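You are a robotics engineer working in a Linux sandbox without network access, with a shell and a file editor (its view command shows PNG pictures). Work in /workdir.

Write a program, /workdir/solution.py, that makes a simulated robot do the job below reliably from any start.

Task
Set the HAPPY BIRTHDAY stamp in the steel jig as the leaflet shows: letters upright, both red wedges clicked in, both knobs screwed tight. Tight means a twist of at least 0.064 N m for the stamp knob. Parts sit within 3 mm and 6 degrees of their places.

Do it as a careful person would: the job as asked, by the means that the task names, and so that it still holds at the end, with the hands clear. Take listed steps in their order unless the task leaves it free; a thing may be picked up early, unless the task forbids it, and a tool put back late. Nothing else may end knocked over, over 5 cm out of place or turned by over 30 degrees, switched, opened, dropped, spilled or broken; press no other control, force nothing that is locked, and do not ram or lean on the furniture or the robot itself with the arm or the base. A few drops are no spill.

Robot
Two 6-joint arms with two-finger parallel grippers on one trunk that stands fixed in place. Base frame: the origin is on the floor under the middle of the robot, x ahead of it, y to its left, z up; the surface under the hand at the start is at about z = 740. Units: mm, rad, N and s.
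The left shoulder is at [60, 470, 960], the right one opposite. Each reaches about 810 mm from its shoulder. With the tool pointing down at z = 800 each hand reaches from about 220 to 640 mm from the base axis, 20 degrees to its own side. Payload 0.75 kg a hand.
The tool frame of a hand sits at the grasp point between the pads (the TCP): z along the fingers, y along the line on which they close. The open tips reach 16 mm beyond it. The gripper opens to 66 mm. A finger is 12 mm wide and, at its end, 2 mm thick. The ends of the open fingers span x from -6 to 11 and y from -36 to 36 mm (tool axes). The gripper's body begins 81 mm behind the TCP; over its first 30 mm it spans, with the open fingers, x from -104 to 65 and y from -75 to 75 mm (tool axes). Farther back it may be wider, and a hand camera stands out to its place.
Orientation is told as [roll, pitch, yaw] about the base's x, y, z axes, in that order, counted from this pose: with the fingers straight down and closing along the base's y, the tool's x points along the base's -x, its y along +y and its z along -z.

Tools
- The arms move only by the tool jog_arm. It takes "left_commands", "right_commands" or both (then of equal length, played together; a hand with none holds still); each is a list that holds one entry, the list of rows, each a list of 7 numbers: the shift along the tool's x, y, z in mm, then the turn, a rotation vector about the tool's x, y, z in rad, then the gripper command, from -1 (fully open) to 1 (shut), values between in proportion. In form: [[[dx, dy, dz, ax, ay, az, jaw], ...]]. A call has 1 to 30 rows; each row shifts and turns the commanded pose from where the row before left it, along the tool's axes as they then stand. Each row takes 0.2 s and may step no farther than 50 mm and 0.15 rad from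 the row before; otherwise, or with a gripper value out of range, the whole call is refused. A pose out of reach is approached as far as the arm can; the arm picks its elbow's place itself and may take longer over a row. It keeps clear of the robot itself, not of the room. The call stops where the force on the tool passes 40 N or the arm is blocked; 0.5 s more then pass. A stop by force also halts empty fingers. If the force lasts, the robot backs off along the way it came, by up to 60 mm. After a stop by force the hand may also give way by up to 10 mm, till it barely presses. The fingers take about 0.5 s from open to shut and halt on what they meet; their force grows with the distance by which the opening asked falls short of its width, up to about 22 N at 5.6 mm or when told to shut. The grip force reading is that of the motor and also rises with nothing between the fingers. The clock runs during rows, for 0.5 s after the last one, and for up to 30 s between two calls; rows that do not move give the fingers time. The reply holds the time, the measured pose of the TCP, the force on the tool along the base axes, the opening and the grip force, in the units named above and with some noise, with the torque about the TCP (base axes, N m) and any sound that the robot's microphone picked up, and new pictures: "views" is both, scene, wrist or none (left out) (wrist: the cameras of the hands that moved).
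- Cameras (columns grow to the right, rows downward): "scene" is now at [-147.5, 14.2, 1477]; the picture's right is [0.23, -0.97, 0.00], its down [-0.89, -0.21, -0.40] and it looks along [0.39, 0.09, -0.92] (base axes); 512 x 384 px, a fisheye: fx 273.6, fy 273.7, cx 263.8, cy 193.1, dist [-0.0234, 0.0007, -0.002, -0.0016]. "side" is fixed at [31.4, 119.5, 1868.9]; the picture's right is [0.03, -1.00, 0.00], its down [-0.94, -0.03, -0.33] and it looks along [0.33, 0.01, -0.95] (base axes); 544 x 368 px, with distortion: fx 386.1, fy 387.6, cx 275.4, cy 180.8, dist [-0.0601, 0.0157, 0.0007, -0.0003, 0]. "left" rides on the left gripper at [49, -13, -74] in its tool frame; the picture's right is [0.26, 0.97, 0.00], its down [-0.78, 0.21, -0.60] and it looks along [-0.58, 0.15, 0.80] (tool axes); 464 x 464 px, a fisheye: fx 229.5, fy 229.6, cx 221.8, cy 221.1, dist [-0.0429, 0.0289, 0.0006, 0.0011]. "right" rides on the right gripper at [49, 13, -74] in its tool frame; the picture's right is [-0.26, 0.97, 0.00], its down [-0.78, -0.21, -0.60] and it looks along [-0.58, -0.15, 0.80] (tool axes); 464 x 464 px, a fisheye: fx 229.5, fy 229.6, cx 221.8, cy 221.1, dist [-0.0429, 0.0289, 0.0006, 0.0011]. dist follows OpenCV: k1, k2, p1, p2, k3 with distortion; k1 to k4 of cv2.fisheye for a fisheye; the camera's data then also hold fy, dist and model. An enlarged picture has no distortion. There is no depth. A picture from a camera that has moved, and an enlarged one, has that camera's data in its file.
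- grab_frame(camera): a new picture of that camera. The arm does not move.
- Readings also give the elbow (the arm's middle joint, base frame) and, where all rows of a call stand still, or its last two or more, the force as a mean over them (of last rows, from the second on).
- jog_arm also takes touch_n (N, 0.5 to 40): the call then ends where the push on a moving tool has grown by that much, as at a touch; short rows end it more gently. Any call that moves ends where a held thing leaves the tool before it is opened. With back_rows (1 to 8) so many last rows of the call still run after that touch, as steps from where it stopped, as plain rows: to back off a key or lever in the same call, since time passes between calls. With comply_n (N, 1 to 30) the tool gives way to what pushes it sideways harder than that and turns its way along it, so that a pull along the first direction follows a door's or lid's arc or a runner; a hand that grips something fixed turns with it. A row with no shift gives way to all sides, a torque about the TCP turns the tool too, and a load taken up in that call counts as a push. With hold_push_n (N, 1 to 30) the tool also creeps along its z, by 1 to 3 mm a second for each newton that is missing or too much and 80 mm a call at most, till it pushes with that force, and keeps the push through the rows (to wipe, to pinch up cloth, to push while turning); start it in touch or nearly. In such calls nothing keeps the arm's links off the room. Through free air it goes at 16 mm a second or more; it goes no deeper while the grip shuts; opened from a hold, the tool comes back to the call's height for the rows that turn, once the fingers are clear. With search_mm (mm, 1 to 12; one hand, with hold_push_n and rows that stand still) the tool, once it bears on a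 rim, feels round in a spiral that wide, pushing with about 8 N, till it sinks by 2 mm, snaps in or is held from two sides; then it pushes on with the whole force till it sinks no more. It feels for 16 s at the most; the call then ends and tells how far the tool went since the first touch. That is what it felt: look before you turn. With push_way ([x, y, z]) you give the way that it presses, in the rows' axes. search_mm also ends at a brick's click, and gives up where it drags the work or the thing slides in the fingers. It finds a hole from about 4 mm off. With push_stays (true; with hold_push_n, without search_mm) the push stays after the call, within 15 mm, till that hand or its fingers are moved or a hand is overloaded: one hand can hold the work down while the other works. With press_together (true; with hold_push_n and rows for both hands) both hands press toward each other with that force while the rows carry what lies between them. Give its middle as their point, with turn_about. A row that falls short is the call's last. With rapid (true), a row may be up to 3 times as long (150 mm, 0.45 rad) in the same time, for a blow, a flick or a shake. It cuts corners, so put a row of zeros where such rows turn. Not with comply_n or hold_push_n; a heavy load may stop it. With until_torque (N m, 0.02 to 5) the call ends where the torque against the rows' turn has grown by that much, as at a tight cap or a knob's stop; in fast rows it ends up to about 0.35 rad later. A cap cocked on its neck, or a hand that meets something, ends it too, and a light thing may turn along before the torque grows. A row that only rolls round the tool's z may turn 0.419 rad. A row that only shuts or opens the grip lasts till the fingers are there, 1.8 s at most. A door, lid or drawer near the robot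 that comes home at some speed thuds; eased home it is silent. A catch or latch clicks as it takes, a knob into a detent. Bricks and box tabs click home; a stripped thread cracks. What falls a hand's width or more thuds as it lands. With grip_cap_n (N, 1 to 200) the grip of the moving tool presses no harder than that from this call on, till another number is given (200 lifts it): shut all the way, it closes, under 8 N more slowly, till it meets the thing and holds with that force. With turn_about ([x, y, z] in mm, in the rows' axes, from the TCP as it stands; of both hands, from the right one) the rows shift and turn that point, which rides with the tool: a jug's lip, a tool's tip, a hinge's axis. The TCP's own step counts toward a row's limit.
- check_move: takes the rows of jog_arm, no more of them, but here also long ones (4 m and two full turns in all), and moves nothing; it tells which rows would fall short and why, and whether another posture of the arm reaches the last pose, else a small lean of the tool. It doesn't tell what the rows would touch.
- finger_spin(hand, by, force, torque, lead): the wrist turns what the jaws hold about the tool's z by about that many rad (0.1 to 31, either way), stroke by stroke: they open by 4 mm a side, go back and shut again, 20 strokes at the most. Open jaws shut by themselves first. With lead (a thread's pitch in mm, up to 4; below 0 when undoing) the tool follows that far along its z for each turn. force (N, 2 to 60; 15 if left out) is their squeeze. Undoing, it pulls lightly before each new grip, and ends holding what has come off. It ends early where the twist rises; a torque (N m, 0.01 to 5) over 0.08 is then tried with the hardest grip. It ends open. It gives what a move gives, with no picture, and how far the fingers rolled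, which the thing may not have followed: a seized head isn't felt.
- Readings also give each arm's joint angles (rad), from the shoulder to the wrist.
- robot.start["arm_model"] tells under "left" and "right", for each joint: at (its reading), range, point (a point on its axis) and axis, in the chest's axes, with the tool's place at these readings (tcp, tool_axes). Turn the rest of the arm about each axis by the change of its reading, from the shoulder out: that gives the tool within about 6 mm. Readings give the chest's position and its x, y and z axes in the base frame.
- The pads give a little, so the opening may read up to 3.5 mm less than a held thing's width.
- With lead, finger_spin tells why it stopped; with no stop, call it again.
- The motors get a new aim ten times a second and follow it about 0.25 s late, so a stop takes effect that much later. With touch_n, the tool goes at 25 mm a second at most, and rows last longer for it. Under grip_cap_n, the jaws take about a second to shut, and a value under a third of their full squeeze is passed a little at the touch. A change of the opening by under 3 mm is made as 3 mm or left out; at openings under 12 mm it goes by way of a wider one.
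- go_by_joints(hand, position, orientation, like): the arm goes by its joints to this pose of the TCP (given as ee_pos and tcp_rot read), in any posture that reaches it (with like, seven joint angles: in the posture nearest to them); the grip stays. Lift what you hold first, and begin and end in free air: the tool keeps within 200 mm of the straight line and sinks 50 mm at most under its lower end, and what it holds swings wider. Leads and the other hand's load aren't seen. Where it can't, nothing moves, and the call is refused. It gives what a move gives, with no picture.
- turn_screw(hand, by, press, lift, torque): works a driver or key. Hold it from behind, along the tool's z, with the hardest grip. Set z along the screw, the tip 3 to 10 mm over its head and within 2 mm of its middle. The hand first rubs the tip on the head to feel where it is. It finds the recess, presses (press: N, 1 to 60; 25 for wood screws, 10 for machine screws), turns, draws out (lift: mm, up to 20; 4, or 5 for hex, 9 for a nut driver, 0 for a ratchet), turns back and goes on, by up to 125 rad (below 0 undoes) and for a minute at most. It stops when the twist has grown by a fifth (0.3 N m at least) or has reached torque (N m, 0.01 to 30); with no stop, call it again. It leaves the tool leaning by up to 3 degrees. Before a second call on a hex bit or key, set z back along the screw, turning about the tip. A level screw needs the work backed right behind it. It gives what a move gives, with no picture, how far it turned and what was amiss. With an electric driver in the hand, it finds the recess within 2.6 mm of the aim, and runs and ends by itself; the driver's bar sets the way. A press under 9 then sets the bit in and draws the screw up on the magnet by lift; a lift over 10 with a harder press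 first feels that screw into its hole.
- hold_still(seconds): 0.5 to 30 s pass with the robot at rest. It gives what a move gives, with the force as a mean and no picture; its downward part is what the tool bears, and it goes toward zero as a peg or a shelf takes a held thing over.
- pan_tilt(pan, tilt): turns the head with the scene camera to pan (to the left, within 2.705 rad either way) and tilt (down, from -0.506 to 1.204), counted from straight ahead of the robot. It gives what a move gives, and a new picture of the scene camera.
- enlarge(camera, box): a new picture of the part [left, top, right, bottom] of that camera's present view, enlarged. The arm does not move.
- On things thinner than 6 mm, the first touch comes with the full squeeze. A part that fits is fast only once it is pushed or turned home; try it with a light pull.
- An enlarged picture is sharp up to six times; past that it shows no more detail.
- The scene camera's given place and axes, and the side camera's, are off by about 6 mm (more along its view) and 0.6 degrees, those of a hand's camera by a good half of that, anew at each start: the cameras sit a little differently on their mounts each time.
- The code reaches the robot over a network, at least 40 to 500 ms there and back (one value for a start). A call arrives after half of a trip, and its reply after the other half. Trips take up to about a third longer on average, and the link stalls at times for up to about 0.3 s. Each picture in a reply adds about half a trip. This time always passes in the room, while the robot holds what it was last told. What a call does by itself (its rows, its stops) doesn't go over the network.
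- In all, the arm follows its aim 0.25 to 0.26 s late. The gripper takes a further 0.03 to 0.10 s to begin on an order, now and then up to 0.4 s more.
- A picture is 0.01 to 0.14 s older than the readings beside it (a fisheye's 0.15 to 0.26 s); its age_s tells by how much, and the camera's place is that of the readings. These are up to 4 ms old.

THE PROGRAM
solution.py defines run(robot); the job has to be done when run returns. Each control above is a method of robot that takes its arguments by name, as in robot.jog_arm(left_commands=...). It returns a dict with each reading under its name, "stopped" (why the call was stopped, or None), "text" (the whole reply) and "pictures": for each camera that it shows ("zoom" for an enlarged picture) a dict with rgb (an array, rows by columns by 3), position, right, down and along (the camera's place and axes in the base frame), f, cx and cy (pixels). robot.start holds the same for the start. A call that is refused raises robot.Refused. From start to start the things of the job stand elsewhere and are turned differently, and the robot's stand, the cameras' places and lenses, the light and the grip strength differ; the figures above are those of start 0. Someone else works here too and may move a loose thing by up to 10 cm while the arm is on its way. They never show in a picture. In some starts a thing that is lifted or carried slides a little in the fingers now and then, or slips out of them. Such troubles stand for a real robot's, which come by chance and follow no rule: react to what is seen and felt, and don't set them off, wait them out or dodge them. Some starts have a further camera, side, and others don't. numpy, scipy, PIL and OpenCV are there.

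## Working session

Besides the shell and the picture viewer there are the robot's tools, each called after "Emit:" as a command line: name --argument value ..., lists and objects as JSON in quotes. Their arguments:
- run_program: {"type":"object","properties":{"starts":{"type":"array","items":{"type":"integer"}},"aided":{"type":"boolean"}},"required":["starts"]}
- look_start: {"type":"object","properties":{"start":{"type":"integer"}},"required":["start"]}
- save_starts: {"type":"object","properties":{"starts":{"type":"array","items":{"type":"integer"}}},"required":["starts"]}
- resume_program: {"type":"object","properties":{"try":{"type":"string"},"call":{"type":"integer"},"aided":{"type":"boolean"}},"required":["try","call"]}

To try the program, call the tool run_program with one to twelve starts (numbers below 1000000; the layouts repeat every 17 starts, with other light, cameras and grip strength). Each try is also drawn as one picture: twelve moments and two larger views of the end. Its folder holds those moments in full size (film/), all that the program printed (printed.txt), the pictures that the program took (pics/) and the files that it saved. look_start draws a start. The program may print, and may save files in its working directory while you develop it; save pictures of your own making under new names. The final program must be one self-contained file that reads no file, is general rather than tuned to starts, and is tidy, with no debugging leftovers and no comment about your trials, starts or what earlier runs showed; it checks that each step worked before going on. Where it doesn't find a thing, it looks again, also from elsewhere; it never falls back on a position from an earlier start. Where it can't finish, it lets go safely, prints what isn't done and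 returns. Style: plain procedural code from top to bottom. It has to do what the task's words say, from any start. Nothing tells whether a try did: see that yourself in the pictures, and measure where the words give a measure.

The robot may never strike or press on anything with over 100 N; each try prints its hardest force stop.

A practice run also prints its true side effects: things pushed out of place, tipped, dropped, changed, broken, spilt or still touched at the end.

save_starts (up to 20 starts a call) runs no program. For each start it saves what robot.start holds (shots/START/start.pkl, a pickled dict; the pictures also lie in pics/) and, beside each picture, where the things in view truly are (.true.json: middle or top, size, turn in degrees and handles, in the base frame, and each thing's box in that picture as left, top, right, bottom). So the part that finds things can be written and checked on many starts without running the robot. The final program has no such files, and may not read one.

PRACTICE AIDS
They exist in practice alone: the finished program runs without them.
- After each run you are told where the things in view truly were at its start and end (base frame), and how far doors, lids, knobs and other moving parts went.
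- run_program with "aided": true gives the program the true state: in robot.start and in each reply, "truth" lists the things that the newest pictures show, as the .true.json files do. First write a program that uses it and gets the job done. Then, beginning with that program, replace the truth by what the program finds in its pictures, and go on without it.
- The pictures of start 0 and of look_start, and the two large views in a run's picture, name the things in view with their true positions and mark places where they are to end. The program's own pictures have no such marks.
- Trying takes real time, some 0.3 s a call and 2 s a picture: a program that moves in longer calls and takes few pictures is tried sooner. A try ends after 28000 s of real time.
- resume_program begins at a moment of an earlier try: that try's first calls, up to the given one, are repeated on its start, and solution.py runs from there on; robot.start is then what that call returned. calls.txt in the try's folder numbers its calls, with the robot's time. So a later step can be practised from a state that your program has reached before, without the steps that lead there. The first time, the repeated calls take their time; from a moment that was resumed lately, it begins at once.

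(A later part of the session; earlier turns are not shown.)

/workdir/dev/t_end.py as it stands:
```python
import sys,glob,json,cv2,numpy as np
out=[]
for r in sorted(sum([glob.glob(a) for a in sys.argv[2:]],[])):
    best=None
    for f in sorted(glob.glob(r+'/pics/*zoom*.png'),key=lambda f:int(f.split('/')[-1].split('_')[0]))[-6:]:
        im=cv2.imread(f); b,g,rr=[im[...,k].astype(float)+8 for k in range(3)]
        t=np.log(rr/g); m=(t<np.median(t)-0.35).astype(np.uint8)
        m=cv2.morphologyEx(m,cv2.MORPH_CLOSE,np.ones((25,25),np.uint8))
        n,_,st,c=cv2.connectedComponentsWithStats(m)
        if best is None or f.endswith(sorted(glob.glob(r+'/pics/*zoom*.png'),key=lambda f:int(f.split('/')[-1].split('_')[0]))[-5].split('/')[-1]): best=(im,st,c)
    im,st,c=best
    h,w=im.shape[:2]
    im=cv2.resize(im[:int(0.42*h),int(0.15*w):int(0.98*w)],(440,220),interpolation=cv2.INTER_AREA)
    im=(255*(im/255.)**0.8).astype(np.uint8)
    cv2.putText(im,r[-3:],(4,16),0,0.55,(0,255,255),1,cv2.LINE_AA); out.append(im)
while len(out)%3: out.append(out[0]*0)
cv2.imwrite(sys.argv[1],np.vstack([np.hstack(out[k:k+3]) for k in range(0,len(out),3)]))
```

View /tmp/end.png

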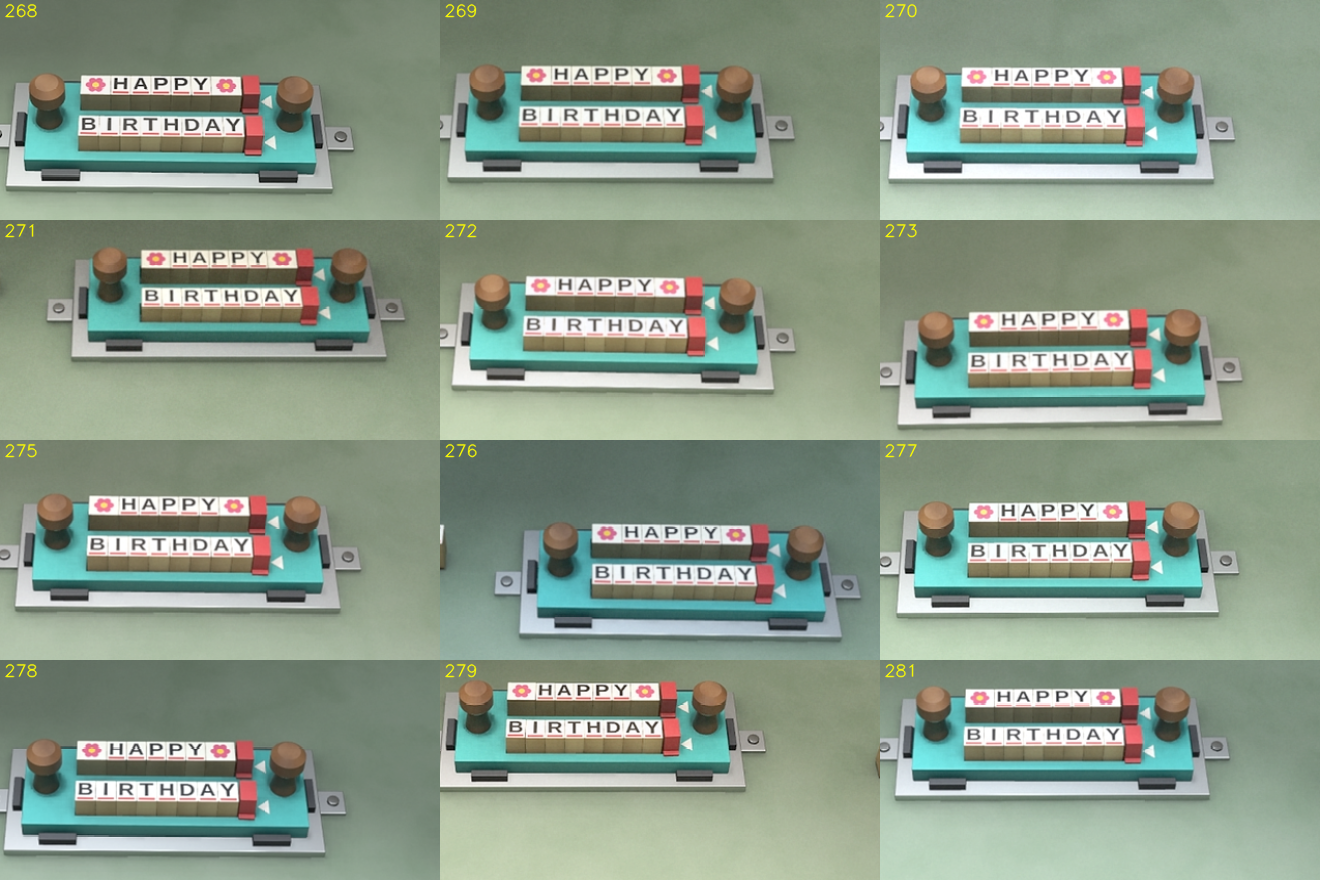

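View /workdir/runs/055_start271/film.png

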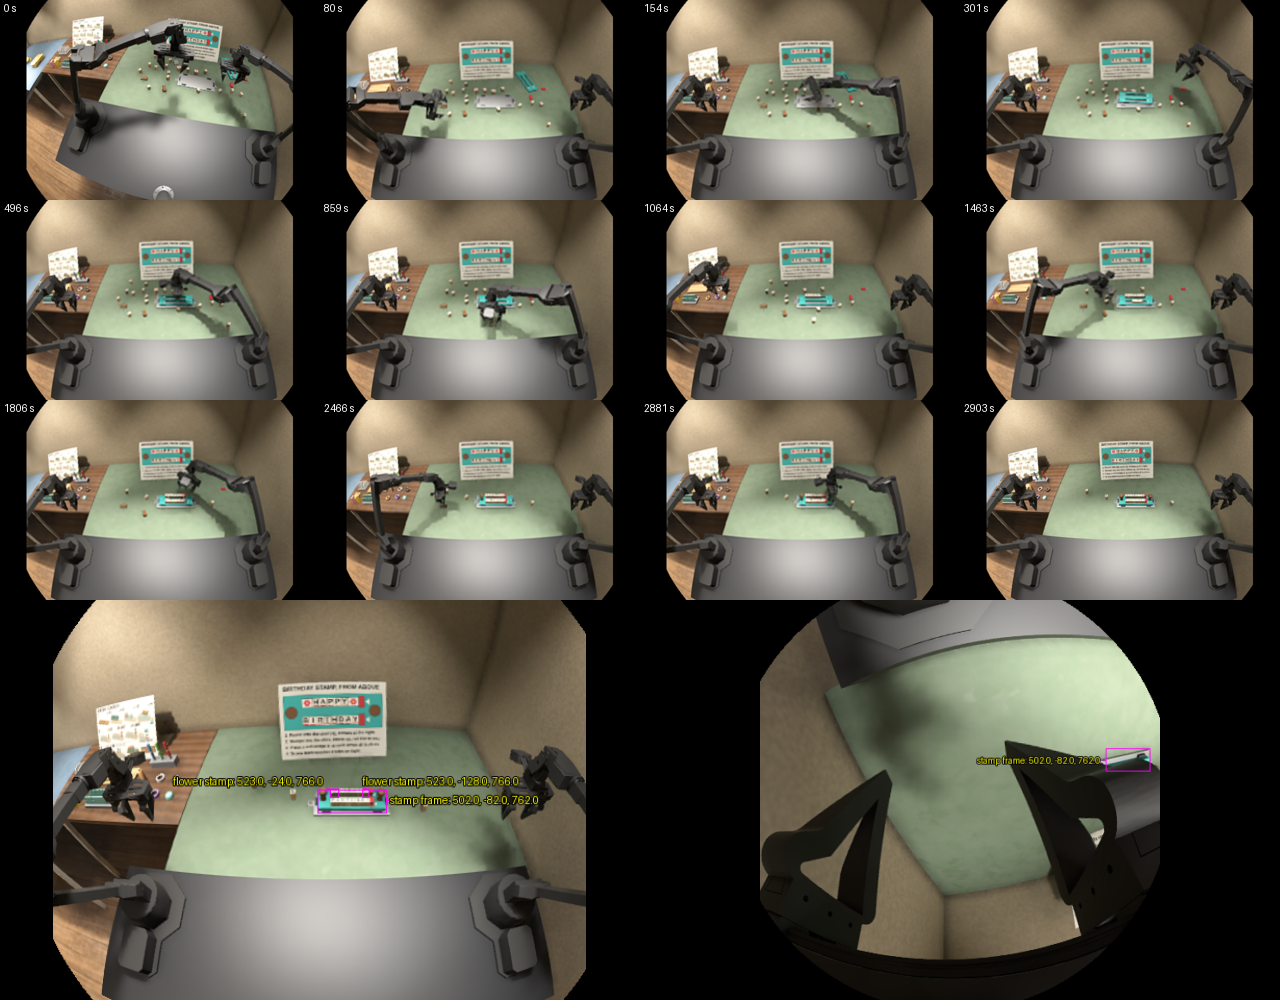

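Emit:
run_program --starts '[282,283,5001,5008,20012,20019,77031,77040,400003,400010,912345,912352]'

```text
start 282: the program ran to its end; ended at 3002 s after 1272 calls; force stops 0; side effects: none; picture: runs/056_start282/film.png
truly, at the start (base frame, mm): stamp frame middle [573.0, -237.0, 754.0], turned -90.0 degrees; flower stamp middle [266.0, 183.0, 758.0], turned -179.0 degrees; letter h stamp middle [382.0, -35.0, 758.0], turned 119.0 degrees; letter a stamp middle [546.0, -405.0, 758.0], turned 134.0 degrees; letter p stamp middle [621.0, 151.0, 758.0], turned -122.0 degrees; letter p stamp middle [599.0, 293.0, 758.0], turned -178.0 degrees; letter y stamp middle [374.0, 72.0, 758.0], turned 36.0 degrees; flower stamp middle [523.0, 36.0, 758.0], turned -70.0 degrees; letter b stamp middle [253.0, -274.0, 758.0], turned 177.0 degrees; letter i stamp middle [571.0, 123.0, 758.0], turned 8.0 degrees; letter r stamp middle [556.0, 353.0, 758.0], turned -80.0 degrees; letter t stamp middle [612.0, 349.0, 758.0], turned -16.0 degrees; letter h stamp middle [588.0, -90.0, 758.0], turned 101.0 degrees; letter d stamp middle [329.0, 148.0, 758.0], turned -35.0 degrees; letter a stamp middle [374.0, -403.0, 758.0], turned 19.0 degrees; letter y stamp middle [472.0, -212.0, 758.0], turned 118.0 degrees
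truly, at the end (base frame, mm): stamp frame middle [452.0, -33.0, 762.0], turned -90.0 degrees; flower stamp middle [473.0, 26.0, 766.0], turned -90.0 degrees; letter h stamp middle [473.0, 6.0, 766.0], turned -90.0 degrees; letter a stamp middle [473.0, -10.0, 766.0], turned -90.0 degrees; letter p stamp middle [473.0, -42.0, 766.0], turned -90.0 degrees; letter p stamp middle [473.0, -26.0, 766.0], turned -90.0 degrees; letter y stamp middle [431.0, -83.0, 766.0], turned -90.0 degrees; flower stamp middle [473.0, -78.0, 766.0], turned -90.0 degrees; letter b stamp middle [431.0, 29.0, 766.0], turned -90.0 degrees; letter i stamp middle [431.0, 13.0, 766.0], turned -90.0 degrees; letter r stamp middle [431.0, -3.0, 766.0], turned -90.0 degrees; letter t stamp middle [431.0, -19.0, 766.0], turned -90.0 degrees; letter h stamp middle [431.0, -35.0, 766.0], turned -90.0 degrees; letter d stamp middle [431.0, -51.0, 766.0], turned -90.0 degrees; letter a stamp middle [431.0, -67.0, 766.0], turned -90.0 degrees; letter y stamp middle [473.0, -58.0, 766.0], turned -90.0 degrees
The stamp is set: both wedges have clicked in, and the knobs have taken 0.18 and 0.16 N m.

start 283: the program ran to its end; ended at 2729 s after 1290 calls; force stops 0; side effects: none; picture: runs/056_start283/film.png
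truly, at the start (base frame, mm): stamp frame middle [688.0, -412.0, 754.0], turned 34.0 degrees; flower stamp middle [605.0, -51.0, 758.0], turned 96.0 degrees; letter h stamp middle [428.0, -342.0, 758.0], turned -165.0 degrees; letter a stamp middle [495.0, -430.0, 758.0], turned 76.0 degrees; letter p stamp middle [578.0, 218.0, 758.0], turned -76.0 degrees; letter p stamp middle [409.0, -114.0, 758.0], turned 36.0 degrees; letter y stamp middle [569.0, -3.0, 758.0], turned 156.0 degrees; flower stamp middle [656.0, -270.0, 758.0], turned 85.0 degrees; letter b stamp middle [421.0, -394.0, 758.0], turned -125.0 degrees; letter i stamp middle [356.0, 6.0, 758.0], turned -23.0 degrees; letter r stamp middle [541.0, 355.0, 758.0], turned 137.0 degrees; letter t stamp middle [347.0, 198.0, 758.0], turned 60.0 degrees; letter h stamp middle [647.0, 109.0, 758.0], turned 127.0 degrees; letter d stamp middle [623.0, -10.0, 758.0], turned -142.0 degrees; letter a stamp middle [621.0, -161.0, 758.0], turned -29.0 degrees; letter y stamp middle [621.0, 280.0, 758.0], turned 39.0 degrees
truly, at the end (base frame, mm): stamp frame middle [502.0, -83.0, 762.0], turned -90.0 degrees; flower stamp middle [523.0, -129.0, 766.0], turned 90.0 degrees; letter h stamp middle [523.0, -44.0, 766.0], turned -90.0 degrees; letter a stamp middle [523.0, -60.0, 766.0], turned -90.0 degrees; letter p stamp middle [523.0, -93.0, 766.0], turned -90.0 degrees; letter p stamp middle [523.0, -76.0, 766.0], turned -90.0 degrees; letter y stamp middle [523.0, -109.0, 766.0], turned -90.0 degrees; flower stamp middle [523.0, -24.0, 766.0], turned 90.0 degrees; letter b stamp middle [481.0, -20.0, 766.0], turned -91.0 degrees; letter i stamp middle [481.0, -36.0, 766.0], turned -90.0 degrees;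 letter r stamp middle [481.0, -53.0, 766.0], turned -90.0 degrees; letter t stamp middle [481.0, -69.0, 766.0], turned -90.0 degrees; letter h stamp middle [481.0, -85.0, 766.0], turned -90.0 degrees; letter d stamp middle [481.0, -101.0, 766.0], turned -90.0 degrees; letter a stamp middle [481.0, -117.0, 766.0], turned -90.0 degrees; letter y stamp middle [481.0, -133.0, 766.0], turned -90.0 degrees
The stamp is set: both wedges have clicked in, and the knobs have taken 0.10 and 0.21 N m.

start 5001: the program ran to its end; ended at 2926 s after 1172 calls; force stops 0; side effects: none; picture: runs/056_start5001/film.png
truly, at the start (base frame, mm): stamp frame middle [616.0, -330.0, 754.0], turned -98.0 degrees; flower stamp middle [652.0, 257.0, 758.0], turned 88.0 degrees; letter h stamp middle [289.0, -391.0, 758.0], turned 62.0 degrees; letter a stamp middle [517.0, -53.0, 758.0], turned 14.0 degrees; letter p stamp middle [613.0, 357.0, 758.0], turned -153.0 degrees; letter p stamp middle [714.0, 210.0, 758.0], turned -100.0 degrees; letter y stamp middle [394.0, 368.0, 758.0], turned -47.0 degrees; flower stamp middle [557.0, -108.0, 758.0], turned 162.0 degrees; letter b stamp middle [469.0, -447.0, 758.0], turned 154.0 degrees; letter i stamp middle [360.0, 102.0, 758.0], turned 81.0 degrees; letter r stamp middle [241.0, 188.0, 758.0], turned 118.0 degrees; letter t stamp middle [420.0, 196.0, 758.0], turned -26.0 degrees; letter h stamp middle [388.0, 11.0, 758.0], turned -173.0 degrees; letter d stamp middle [277.0, 55.0, 758.0], turned -139.0 degrees; letter a stamp middle [574.0, 57.0, 758.0], turned 129.0 degrees; letter y stamp middle [517.0, 109.0, 758.0], turned -132.0 degrees
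truly, at the end (base frame, mm): stamp frame middle [452.0, -33.0, 762.0], turned -90.0 degrees; flower stamp middle [473.0, -78.0, 766.0], turned 90.0 degrees; letter h stamp middle [431.0, -34.0, 766.0], turned -90.0 degrees; letter a stamp middle [473.0, -10.0, 766.0], turned -90.0 degrees; letter p stamp middle [473.0, -26.0, 766.0], turned -90.0 degrees; letter p stamp middle [473.0, -42.0, 766.0], turned -90.0 degrees; letter y stamp middle [473.0, -58.0, 766.0], turned -90.0 degrees; flower stamp middle [473.0, 26.0, 766.0], turned -90.0 degrees; letter b stamp middle [431.0, 30.0, 766.0], turned -90.0 degrees; letter i stamp middle [431.0, 14.0, 766.0], turned -90.0 degrees; letter r stamp middle [431.0, -2.0, 766.0], turned -90.0 degrees; letter t stamp middle [431.0, -18.0, 766.0], turned -90.0 degrees; letter h stamp middle [473.0, 6.0, 766.0], turned -90.0 degrees; letter d stamp middle [431.0, -50.0, 766.0], turned -90.0 degrees; letter a stamp middle [431.0, -66.0, 766.0], turned -90.0 degrees; letter y stamp middle [431.0, -82.0, 766.0], turned -90.0 degrees
Trouble in setting I in BIRTHDAY: the stamp is not seen in its place.
The stamp is set: both wedges have clicked in, and the knobs have taken 0.13 and 0.09 N m.

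start 5008: the program ran to its end; ended at 2879 s after 1229 calls; force stops 0; side effects: none; picture: runs/056_start5008/film.png
truly, at the start (base frame, mm): stamp frame middle [573.0, -237.0, 754.0], turned -90.0 degrees; flower stamp middle [266.0, 183.0, 758.0], turned -179.0 degrees; letter h stamp middle [382.0, -35.0, 758.0], turned 119.0 degrees; letter a stamp middle [546.0, -405.0, 758.0], turned 134.0 degrees; letter p stamp middle [621.0, 151.0, 758.0], turned -122.0 degrees; letter p stamp middle [599.0, 293.0, 758.0], turned -178.0 degrees; letter y stamp middle [374.0, 72.0, 758.0], turned 36.0 degrees; flower stamp middle [523.0, 36.0, 758.0], turned -70.0 degrees; letter b stamp middle [253.0, -274.0, 758.0], turned 177.0 degrees; letter i stamp middle [571.0, 123.0, 758.0], turned 8.0 degrees; letter r stamp middle [556.0, 353.0, 758.0], turned -80.0 degrees; letter t stamp middle [612.0, 349.0, 758.0], turned -16.0 degrees; letter h stamp middle [588.0, -90.0, 758.0], turned 101.0 degrees; letter d stamp middle [329.0, 148.0, 758.0], turned -35.0 degrees; letter a stamp middle [374.0, -403.0, 758.0], turned 19.0 degrees; letter y stamp middle [472.0, -212.0, 758.0], turned 118.0 degrees
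truly, at the end (base frame, mm): stamp frame middle [452.0, -33.0, 762.0], turned -90.0 degrees; flower stamp middle [473.0, 26.0, 766.0], turned -90.0 degrees; letter h stamp middle [473.0, 6.0, 766.0], turned -90.0 degrees; letter a stamp middle [473.0, -10.0, 766.0], turned -90.0 degrees; letter p stamp middle [473.0, -42.0, 766.0], turned -90.0 degrees; letter p stamp middle [473.0, -26.0, 766.0], turned -90.0 degrees; letter y stamp middle [431.0, -82.0, 766.0], turned -90.0 degrees; flower stamp middle [473.0, -78.0, 766.0], turned -90.0 degrees; letter b stamp middle [431.0, 30.0, 766.0], turned -90.0 degrees; letter i stamp middle [431.0, 14.0, 766.0], turned -90.0 degrees; letter r stamp middle [431.0, -2.0, 766.0], turned -90.0 degrees; letter t stamp middle [431.0, -18.0, 766.0], turned -90.0 degrees; letter h stamp middle [431.0, -34.0, 766.0], turned -90.0 degrees; letter d stamp middle [431.0, -50.0, 766.0], turned -90.0 degrees; letter a stamp middle [431.0, -66.0, 766.0], turned -90.0 degrees; letter y stamp middle [473.0, -58.0, 766.0], turned -90.0 degrees
Trouble in screwing the right knob tight: the knob is not seen between the fingers.
The stamp is set: both wedges have clicked in, and the knobs have taken 0.16 and 0.18 N m.

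start 20012: the program ran to its end; ended at 2793 s after 1183 calls; force stops 0; side effects: none; picture: runs/056_start20012/film.png
truly, at the start (base frame, mm): stamp frame middle [616.0, -330.0, 754.0], turned -98.0 degrees; flower stamp middle [652.0, 257.0, 758.0], turned 88.0 degrees; letter h stamp middle [289.0, -391.0, 758.0], turned 62.0 degrees; letter a stamp middle [517.0, -53.0, 758.0], turned 14.0 degrees; letter p stamp middle [613.0, 357.0, 758.0], turned -153.0 degrees; letter p stamp middle [714.0, 210.0, 758.0], turned -100.0 degrees; letter y stamp middle [394.0, 368.0, 758.0], turned -47.0 degrees; flower stamp middle [557.0, -108.0, 758.0], turned 162.0 degrees; letter b stamp middle [469.0, -447.0, 758.0], turned 154.0 degrees; letter i stamp middle [360.0, 102.0, 758.0], turned 81.0 degrees; letter r stamp middle [241.0, 188.0, 758.0], turned 118.0 degrees; letter t stamp middle [420.0, 196.0, 758.0], turned -26.0 degrees; letter h stamp middle [388.0, 11.0, 758.0], turned -173.0 degrees; letter d stamp middle [277.0, 55.0, 758.0], turned -139.0 degrees; letter a stamp middle [574.0, 57.0, 758.0], turned 129.0 degrees; letter y stamp middle [517.0, 109.0, 758.0], turned -132.0 degrees
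truly, at the end (base frame, mm): stamp frame middle [452.0, -33.0, 762.0], turned -90.0 degrees; flower stamp middle [473.0, -79.0, 766.0], turned 90.0 degrees; letter h stamp middle [431.0, -34.0, 766.0], turned -90.0 degrees; letter a stamp middle [473.0, -11.0, 766.0], turned -90.0 degrees; letter p stamp middle [473.0, -27.0, 766.0], turned -90.0 degrees; letter p stamp middle [473.0, -43.0, 766.0], turned -90.0 degrees; letter y stamp middle [473.0, -59.0, 766.0], turned -90.0 degrees; flower stamp middle [473.0, 25.0, 766.0], turned -90.0 degrees; letter b stamp middle [431.0, 30.0, 766.0], turned -90.0 degrees; letter i stamp middle [431.0, 14.0, 766.0], turned -90.0 degrees; letter r stamp middle [431.0, -2.0, 766.0], turned -90.0 degrees; letter t stamp middle [431.0, -18.0, 766.0], turned -90.0 degrees; letter h stamp middle [473.0, 5.0, 766.0], turned -90.0 degrees; letter d stamp middle [431.0, -50.0, 766.0], turned -90.0 degrees; letter a stamp middle [431.0, -66.0, 766.0], turned -90.0 degrees; letter y stamp middle [431.0, -82.0, 766.0], turned -90.0 degrees
Trouble in setting T in BIRTHDAY: the stamp is not seen in its place.
Trouble in setting H in BIRTHDAY: the stamp is not seen in its place.
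The stamp is set: both wedges have clicked in, and the knobs have taken 0.09 and 0.09 N m.

start 20019: the program ran to its end; ended at 2784 s after 1194 calls; force stops 0; side effects: none; picture: runs/056_start20019/film.png
truly, at the start (base frame, mm): stamp frame middle [573.0, -237.0, 754.0], turned -90.0 degrees; flower stamp middle [266.0, 183.0, 758.0], turned -179.0 degrees; letter h stamp middle [382.0, -35.0, 758.0], turned 119.0 degrees; letter a stamp middle [546.0, -405.0, 758.0], turned 134.0 degrees; letter p stamp middle [621.0, 151.0, 758.0], turned -122.0 degrees; letter p stamp middle [599.0, 293.0, 758.0], turned -178.0 degrees; letter y stamp middle [374.0, 72.0, 758.0], turned 36.0 degrees; flower stamp middle [523.0, 36.0, 758.0], turned -70.0 degrees; letter b stamp middle [253.0, -274.0, 758.0], turned 177.0 degrees; letter i stamp middle [571.0, 123.0, 758.0], turned 8.0 degrees; letter r stamp middle [556.0, 353.0, 758.0], turned -80.0 degrees; letter t stamp middle [612.0, 349.0, 758.0], turned -16.0 degrees; letter h stamp middle [588.0, -90.0, 758.0], turned 101.0 degrees; letter d stamp middle [329.0, 148.0, 758.0], turned -35.0 degrees; letter a stamp middle [374.0, -403.0, 758.0], turned 19.0 degrees; letter y stamp middle [472.0, -212.0, 758.0], turned 118.0 degrees
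truly, at the end (base frame, mm): stamp frame middle [452.0, -33.0, 762.0], turned -90.0 degrees; flower stamp middle [473.0, 26.0, 766.0], turned -90.0 degrees; letter h stamp middle [473.0, 6.0, 766.0], turned -90.0 degrees; letter a stamp middle [473.0, -10.0, 766.0], turned -90.0 degrees; letter p stamp middle [473.0, -42.0, 766.0], turned -90.0 degrees; letter p stamp middle [473.0, -26.0, 766.0], turned -90.0 degrees; letter y stamp middle [431.0, -82.0, 766.0], turned -90.0 degrees; flower stamp middle [473.0, -78.0, 766.0], turned -90.0 degrees; letter b stamp middle [431.0, 30.0, 766.0], turned -90.0 degrees; letter r stamp middle [431.0, -2.0, 766.0], turned -90.0 degrees; letter t stamp middle [431.0, -18.0, 766.0], turned -90.0 degrees; letter h stamp middle [431.0, -34.0, 766.0], turned -90.0 degrees; letter d stamp middle [431.0, -50.0, 766.0], turned -90.0 degrees; letter a stamp middle [431.0, -66.0, 766.0], turned -90.0 degrees; letter y stamp middle [473.0, -58.0, 766.0], turned -90.0 degrees; locking wedge middle [473.0, -98.0, 767.0], turned -90.0 degrees
The stamp is set: both wedges have clicked in, and the knobs have taken 0.21 and 0.13 N m.

start 77031: the program ran to its end; ended at 2397 s after 1126 calls; force stops 0; side effects: none; picture: runs/056_start77031/film.png
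truly, at the start (base frame, mm): stamp frame middle [566.0, -490.0, 754.0], turned 3.0 degrees; flower stamp middle [299.0, -2.0, 758.0], turned -117.0 degrees; letter h stamp middle [485.0, -260.0, 758.0], turned 138.0 degrees; letter a stamp middle [494.0, -395.0, 758.0], turned -164.0 degrees; letter p stamp middle [404.0, 86.0, 758.0], turned -72.0 degrees; letter p stamp middle [319.0, -47.0, 758.0], turned -61.0 degrees; letter y stamp middle [347.0, -102.0, 758.0], turned 170.0 degrees; flower stamp middle [549.0, -185.0, 758.0], turned 95.0 degrees; letter b stamp middle [427.0, -276.0, 758.0], turned 22.0 degrees; letter i stamp middle [552.0, -132.0, 758.0], turned -8.0 degrees; letter r stamp middle [430.0, 296.0, 758.0], turned 70.0 degrees; letter t stamp middle [584.0, 75.0, 758.0], turned -55.0 degrees; letter h stamp middle [539.0, 316.0, 758.0], turned -86.0 degrees; letter d stamp middle [511.0, 356.0, 758.0], turned 12.0 degrees; letter a stamp middle [389.0, -217.0, 758.0], turned 116.0 degrees; letter y stamp middle [398.0, 213.0, 758.0], turned 48.0 degrees
truly, at the end (base frame, mm): stamp frame middle [452.0, -83.0, 762.0], turned -90.0 degrees; flower stamp middle [473.0, -24.0, 766.0], turned -90.0 degrees; letter h stamp middle [473.0, -44.0, 766.0], turned -90.0 degrees; letter a stamp middle [431.0, -116.0, 766.0], turned -90.0 degrees; letter p stamp middle [473.0, -92.0, 766.0], turned -90.0 degrees; letter p stamp middle [473.0, -76.0, 766.0], turned -90.0 degrees; letter y stamp middle [473.0, -108.0, 766.0], turned -90.0 degrees; flower stamp middle [473.0, -128.0, 766.0], turned 90.0 degrees; letter b stamp middle [431.0, -20.0, 766.0], turned -90.0 degrees; letter i stamp middle [431.0, -36.0, 766.0], turned -90.0 degrees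; letter r stamp middle [431.0, -52.0, 766.0], turned -90.0 degrees; letter t stamp middle [431.0, -68.0, 766.0], turned -90.0 degrees; letter h stamp middle [431.0, -84.0, 766.0], turned -90.0 degrees; letter d stamp middle [431.0, -100.0, 766.0], turned -90.0 degrees; letter a stamp middle [473.0, -60.0, 766.0], turned -90.0 degrees; letter y stamp middle [431.0, -132.0, 766.0], turned -90.0 degrees
Trouble in setting P in *HAPPY*: the stamp is not seen in its place.
Trouble in screwing the left knob tight: the knob is not between the fingers.
The stamp is set: both wedges have clicked in, and the knobs have taken 0.09 and 0.14 N m.

start 77040: the program ran to its end; ended at 2471 s after 1135 calls; force stops 0; side effects: none; picture: runs/056_start77040/film.png
truly, at the start (base frame, mm): stamp frame middle [557.0, -285.0, 754.0], turned -107.0 degrees; flower stamp middle [326.0, 248.0, 758.0], turned 2.0 degrees; letter h stamp middle [323.0, -220.0, 758.0], turned 120.0 degrees; letter a stamp middle [300.0, -100.0, 758.0], turned -73.0 degrees; letter p stamp middle [404.0, 164.0, 758.0], turned -145.0 degrees; letter p stamp middle [577.0, 409.0, 758.0], turned 92.0 degrees; letter y stamp middle [638.0, 263.0, 758.0], turned 90.0 degrees; flower stamp middle [552.0, 38.0, 758.0], turned -4.0 degrees; letter b stamp middle [377.0, -287.0, 758.0], turned -38.0 degrees; letter i stamp middle [563.0, 212.0, 758.0], turned -113.0 degrees; letter r stamp middle [378.0, 240.0, 758.0], turned 64.0 degrees; letter t stamp middle [589.0, 269.0, 758.0], turned 82.0 degrees; letter h stamp middle [458.0, 317.0, 758.0], turned 32.0 degrees; letter d stamp middle [327.0, 357.0, 758.0], turned 128.0 degrees; letter a stamp middle [400.0, -390.0, 758.0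], turned -64.0 degrees; letter y stamp middle [527.0, 150.0, 758.0], turned 177.0 degrees
truly, at the end (base frame, mm): stamp frame middle [452.0, -33.0, 762.0], turned -90.0 degrees; flower stamp middle [473.0, 26.0, 766.0], turned 90.0 degrees; letter h stamp middle [473.0, 6.0, 766.0], turned -90.0 degrees; letter a stamp middle [431.0, -66.0, 766.0], turned -90.0 degrees; letter p stamp middle [473.0, -42.0, 766.0], turned -90.0 degrees; letter p stamp middle [473.0, -26.0, 766.0], turned -90.0 degrees; letter y stamp middle [431.0, -82.0, 766.0], turned -90.0 degrees; flower stamp middle [473.0, -79.0, 766.0], turned 90.0 degrees; letter b stamp middle [431.0, 30.0, 766.0], turned -90.0 degrees; letter i stamp middle [431.0, 14.0, 766.0], turned -90.0 degrees; letter r stamp middle [431.0, -2.0, 766.0], turned -90.0 degrees; letter t stamp middle [431.0, -18.0, 766.0], turned -90.0 degrees; letter h stamp middle [431.0, -34.0, 766.0], turned -90.0 degrees; letter d stamp middle [431.0, -50.0, 766.0], turned -90.0 degrees; letter a stamp middle [473.0, -10.0, 766.0], turned -90.0 degrees; letter y stamp middle [473.0, -59.0, 766.0], turned -90.0 degrees
The stamp is set: both wedges have clicked in, and the knobs have taken 0.20 and 0.17 N m.

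start 400003: the program ran to its end; ended at 2714 s after 1259 calls; force stops 0; side effects: none; picture: runs/056_start400003/film.png
truly, at the start (base frame, mm): stamp frame middle [573.0, -237.0, 754.0], turned -90.0 degrees; flower stamp middle [266.0, 183.0, 758.0], turned -179.0 degrees; letter h stamp middle [382.0, -35.0, 758.0], turned 119.0 degrees; letter a stamp middle [546.0, -405.0, 758.0], turned 134.0 degrees; letter p stamp middle [621.0, 151.0, 758.0], turned -122.0 degrees; letter p stamp middle [599.0, 293.0, 758.0], turned -178.0 degrees; letter y stamp middle [374.0, 72.0, 758.0], turned 36.0 degrees; flower stamp middle [523.0, 36.0, 758.0], turned -70.0 degrees; letter b stamp middle [253.0, -274.0, 758.0], turned 177.0 degrees; letter i stamp middle [571.0, 123.0, 758.0], turned 8.0 degrees; letter r stamp middle [556.0, 353.0, 758.0], turned -80.0 degrees; letter t stamp middle [612.0, 349.0, 758.0], turned -16.0 degrees; letter h stamp middle [588.0, -90.0, 758.0], turned 101.0 degrees; letter d stamp middle [329.0, 148.0, 758.0], turned -35.0 degrees; letter a stamp middle [374.0, -403.0, 758.0], turned 19.0 degrees; letter y stamp middle [472.0, -212.0, 758.0], turned 118.0 degrees
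truly, at the end (base frame, mm): stamp frame middle [452.0, -33.0, 762.0], turned -90.0 degrees; flower stamp middle [473.0, 26.0, 766.0], turned -90.0 degrees; letter h stamp middle [473.0, 6.0, 766.0], turned -90.0 degrees; letter a stamp middle [473.0, -10.0, 766.0], turned -90.0 degrees; letter p stamp middle [473.0, -42.0, 766.0], turned -90.0 degrees; letter p stamp middle [473.0, -26.0, 766.0], turned -90.0 degrees; letter y stamp middle [431.0, -82.0, 766.0], turned -90.0 degrees; flower stamp middle [473.0, -78.0, 766.0], turned -90.0 degrees; letter b stamp middle [431.0, 30.0, 766.0], turned -90.0 degrees; letter i stamp middle [431.0, 14.0, 766.0], turned -90.0 degrees; letter r stamp middle [431.0, -2.0, 766.0], turned -90.0 degrees; letter t stamp middle [431.0, -18.0, 766.0], turned -90.0 degrees; letter h stamp middle [431.0, -34.0, 766.0], turned -90.0 degrees; letter d stamp middle [431.0, -50.0, 766.0], turned -90.0 degrees; letter a stamp middle [431.0, -66.0, 766.0], turned -90.0 degrees; letter y stamp middle [473.0, -58.0, 766.0], turned -90.0 degrees
Trouble in setting * in *HAPPY*: the stamp is not as it was seen.
The stamp is set: both wedges have clicked in, and the knobs have taken 0.12 and 0.15 N m.

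start 400010: the program ran to its end; ended at 2661 s after 1200 calls; force stops 0; side effects: none; picture: runs/056_start400010/film.png
truly, at the start (base frame, mm): stamp frame middle [587.0, -183.0, 754.0], turned -84.0 degrees; flower stamp middle [552.0, 87.0, 758.0], turned 15.0 degrees; letter h stamp middle [320.0, -451.0, 758.0], turned -106.0 degrees; letter a stamp middle [310.0, -364.0, 758.0], turned -36.0 degrees; letter p stamp middle [341.0, -79.0, 758.0], turned -2.0 degrees; letter p stamp middle [457.0, 260.0, 758.0], turned -176.0 degrees; letter y stamp middle [511.0, 238.0, 758.0], turned -146.0 degrees; flower stamp middle [476.0, -264.0, 758.0], turned 123.0 degrees; letter b stamp middle [419.0, -237.0, 758.0], turned 132.0 degrees; letter i stamp middle [612.0, 127.0, 758.0], turned 81.0 degrees; letter r stamp middle [651.0, 182.0, 758.0], turned -177.0 degrees; letter t stamp middle [404.0, 212.0, 758.0], turned 139.0 degrees; letter h stamp middle [390.0, 154.0, 758.0], turned -175.0 degrees; letter d stamp middle [642.0, 353.0, 758.0], turned 180.0 degrees; letter a stamp middle [535.0, -1.0, 758.0], turned -170.0 degrees; letter y stamp middle [608.0, 50.0, 758.0], turned 114.0 degrees
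truly, at the end (base frame, mm): stamp frame middle [452.0, -33.0, 762.0], turned -90.0 degrees; flower stamp middle [473.0, -79.0, 766.0], turned 90.0 degrees; letter h stamp middle [473.0, 5.0, 766.0], turned -90.0 degrees; letter a stamp middle [473.0, -11.0, 766.0], turned -90.0 degrees; letter p stamp middle [473.0, -27.0, 766.0], turned -90.0 degrees; letter p stamp middle [473.0, -43.0, 766.0], turned -90.0 degrees; letter y stamp middle [473.0, -59.0, 766.0], turned -90.0 degrees; flower stamp middle [473.0, 25.0, 766.0], turned -90.0 degrees; letter b stamp middle [431.0, 30.0, 766.0], turned -90.0 degrees; letter i stamp middle [431.0, 14.0, 766.0], turned -90.0 degrees; letter r stamp middle [431.0, -2.0, 766.0], turned -90.0 degrees; letter t stamp middle [431.0, -18.0, 766.0], turned -90.0 degrees; letter h stamp middle [431.0, -34.0, 766.0], turned -90.0 degrees; letter d stamp middle [431.0, -50.0, 766.0], turned -90.0 degrees; letter a stamp middle [431.0, -66.0, 766.0], turned -90.0 degrees; letter y stamp middle [431.0, -82.0, 766.0], turned -90.0 degrees
Trouble in screwing the right knob tight: the knob is not as it was seen.
Trouble in screwing the right knob tight: the knob is not as it was seen.
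The stamp is set: both wedges have clicked in, and the knobs have taken 0.22 and 0.14 N m.

start 912345: the program ran to its end; ended at 2854 s after 1197 calls; force stops 0; side effects: none; picture: runs/056_start912345/film.png
truly, at the start (base frame, mm): stamp frame middle [574.0, -348.0, 754.0], turned -42.0 degrees; flower stamp middle [267.0, -90.0, 758.0], turned 105.0 degrees; letter h stamp middle [550.0, -139.0, 758.0], turned 7.0 degrees; letter a stamp middle [353.0, 59.0, 758.0], turned -10.0 degrees; letter p stamp middle [624.0, 280.0, 758.0], turned 105.0 degrees; letter p stamp middle [575.0, 215.0, 758.0], turned -54.0 degrees; letter y stamp middle [425.0, 401.0, 758.0], turned 54.0 degrees; flower stamp middle [321.0, -206.0, 758.0], turned -123.0 degrees; letter b stamp middle [404.0, -460.0, 758.0], turned -50.0 degrees; letter i stamp middle [268.0, 200.0, 758.0], turned -103.0 degrees; letter r stamp middle [424.0, 106.0, 758.0], turned 106.0 degrees; letter t stamp middle [519.0, 93.0, 758.0], turned -135.0 degrees; letter h stamp middle [561.0, 26.0, 758.0], turned -134.0 degrees; letter d stamp middle [341.0, 190.0, 758.0], turned 150.0 degrees; letter a stamp middle [376.0, -10.0, 758.0], turned 71.0 degrees; letter y stamp middle [609.0, -27.0, 758.0], turned 80.0 degrees
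truly, at the end (base frame, mm): stamp frame middle [452.0, -33.0, 762.0], turned -90.0 degrees; flower stamp middle [473.0, 26.0, 766.0], turned 90.0 degrees; letter h stamp middle [431.0, -34.0, 766.0], turned -90.0 degrees; letter a stamp middle [473.0, -11.0, 766.0], turned -90.0 degrees; letter p stamp middle [473.0, -43.0, 766.0], turned -90.0 degrees; letter p stamp middle [473.0, -27.0, 766.0], turned -90.0 degrees; letter y stamp middle [473.0, -59.0, 766.0], turned -90.0 degrees; flower stamp middle [473.0, -79.0, 766.0], turned -90.0 degrees; letter b stamp middle [431.0, 30.0, 766.0], turned -90.0 degrees; letter i stamp middle [431.0, 14.0, 766.0], turned -90.0 degrees; letter r stamp middle [431.0, -2.0, 766.0], turned -90.0 degrees; letter t stamp middle [431.0, -18.0, 766.0], turned -90.0 degrees; letter h stamp middle [473.0, 5.0, 766.0], turned -90.0 degrees; letter d stamp middle [431.0, -50.0, 766.0], turned -90.0 degrees; letter a stamp middle [431.0, -66.0, 766.0], turned -90.0 degrees; letter y stamp middle [431.0, -82.0, 766.0], turned -90.0 degrees
The stamp is set: both wedges have clicked in, and the knobs have taken 0.19 and 0.18 N m.

start 912352: the program ran to its end; ended at 2838 s after 1193 calls; force stops 0; side effects: none; picture: runs/056_start912352/film.png
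truly, at the start (base frame, mm): stamp frame middle [557.0, -285.0, 754.0], turned -107.0 degrees; flower stamp middle [326.0, 247.0, 758.0], turned 2.0 degrees; letter h stamp middle [323.0, -221.0, 758.0], turned 120.0 degrees; letter a stamp middle [300.0, -100.0, 758.0], turned -73.0 degrees; letter p stamp middle [404.0, 163.0, 758.0], turned -145.0 degrees; letter p stamp middle [577.0, 409.0, 758.0], turned 92.0 degrees; letter y stamp middle [638.0, 262.0, 758.0], turned 90.0 degrees; flower stamp middle [552.0, 38.0, 758.0], turned -4.0 degrees; letter b stamp middle [377.0, -287.0, 758.0], turned -38.0 degrees; letter i stamp middle [563.0, 212.0, 758.0], turned -113.0 degrees; letter r stamp middle [378.0, 240.0, 758.0], turned 64.0 degrees; letter t stamp middle [589.0, 269.0, 758.0], turned 82.0 degrees; letter h stamp middle [458.0, 317.0, 758.0], turned 32.0 degrees; letter d stamp middle [327.0, 357.0, 758.0], turned 128.0 degrees; letter a stamp middle [400.0, -391.0, 758.0], turned -64.0 degrees; letter y stamp middle [527.0, 149.0, 758.0], turned 176.0 degrees
truly, at the end (base frame, mm): stamp frame middle [452.0, -33.0, 762.0], turned -90.0 degrees; flower stamp middle [473.0, 26.0, 766.0], turned 90.0 degrees; letter h stamp middle [473.0, 6.0, 766.0], turned -90.0 degrees; letter a stamp middle [431.0, -66.0, 766.0], turned -90.0 degrees; letter p stamp middle [473.0, -42.0, 766.0], turned -90.0 degrees; letter p stamp middle [473.0, -26.0, 766.0], turned -90.0 degrees; letter y stamp middle [431.0, -82.0, 766.0], turned -90.0 degrees; flower stamp middle [473.0, -78.0, 766.0], turned 90.0 degrees; letter b stamp middle [431.0, 30.0, 766.0], turned -90.0 degrees; letter i stamp middle [431.0, 14.0, 766.0], turned -90.0 degrees; letter r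 stamp middle [431.0, -2.0, 766.0], turned -90.0 degrees; letter t stamp middle [431.0, -18.0, 766.0], turned -90.0 degrees; letter h stamp middle [431.0, -34.0, 766.0], turned -90.0 degrees; letter d stamp middle [431.0, -50.0, 766.0], turned -90.0 degrees; letter a stamp middle [473.0, -10.0, 766.0], turned -90.0 degrees; letter y stamp middle [473.0, -58.0, 766.0], turned -90.0 degrees
The stamp is set: both wedges have clicked in, and the knobs have taken 0.29 and 0.18 N m.
```

```bash
cd /workdir; python3 dev/t_end.py /tmp/end.png 'runs/056*'; md5sum solution.py dev/final_054.py; echo; echo "tries with retries:"; grep -l Trouble runs/05[456]_*/printed.txt | wc -l; cat runs/05[456]_*/printed.txt | grep Trouble | sed 's/.*: the/the/' | sort | uniq -c | sort -rn; grep -c "The stamp is set" runs/05[456]_*/printed.txt | grep -c ":1"; cat runs/05[456]_*/printed.txt | grep -o "0\.[0-9]*" | sort | sed -n '1p;$p'; echo; grep -nE "open\(|pickle|truth|import |start [0-9]|trial run|earlier run|TODO|debug" solution.py; sed -n 1,25p solution.py
```

```text
c34da0280dc5c8c223884081681ec743  solution.py
c34da0280dc5c8c223884081681ec743  dev/final_054.py

tries with retries:
16
      5 the stamp is not as it was seen.
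      4 the stamp is not seen in its place.
      3 the right hand does not get where it is sent.
      3 the knob is not as it was seen.
      1 the wedge is not as it was seen.
      1 the stamp has shifted too far in the fingers.
      1 the knob is not seen between the fingers.
      1 the knob is not between the fingers.
      1 the knob does not go onto its stud.
      1 the held thing left the tool; the commanded pose is now the measured one.
      1 the frame lies the wrong way round.
      1 the frame cannot be brought to its place.
      1 the calibration does not agree with the pictures.
32
0.09
0.33

7:import itertools
8:from collections import Counter
10:import cv2
11:import numpy as np
12:from numpy.linalg import inv, norm
13:from scipy import ndimage
14:from scipy.optimize import least_squares
15:from scipy.spatial import ConvexHull
16:from scipy.spatial.transform import Rotation
"""Sets the HAPPY BIRTHDAY stamp in its steel jig, in the order that the leaflet gives.

The head camera finds the parts, and the stamps serve as landmarks for calibrating cameras and joints.
Each part is measured again by a hand camera before it is gripped, while it is held and once it is placed.
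Units are mm, rad, N and s. A pose is a 4 x 4 matrix in the base frame unless it is said otherwise.
"""
import itertools
from collections import Counter

import cv2
import numpy as np
from numpy.linalg import inv, norm
from scipy import ndimage
from scipy.optimize import least_squares
from scipy.spatial import ConvexHull
from scipy.spatial.transform import Rotation


class Record:
    """A bundle of named values."""

    def __init__(self, **values):
        vars(self).update(values)
```

View /tmp/end.png

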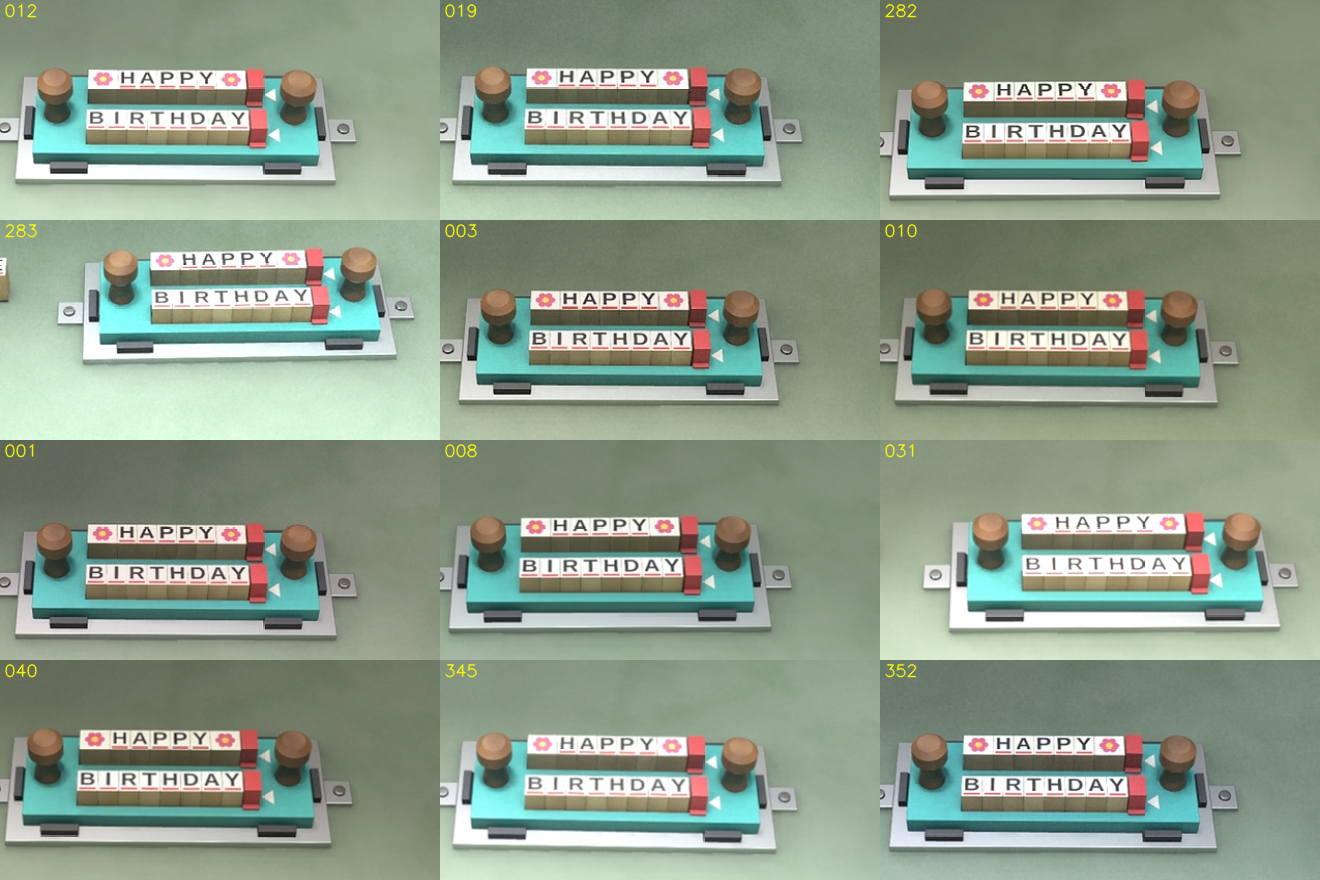

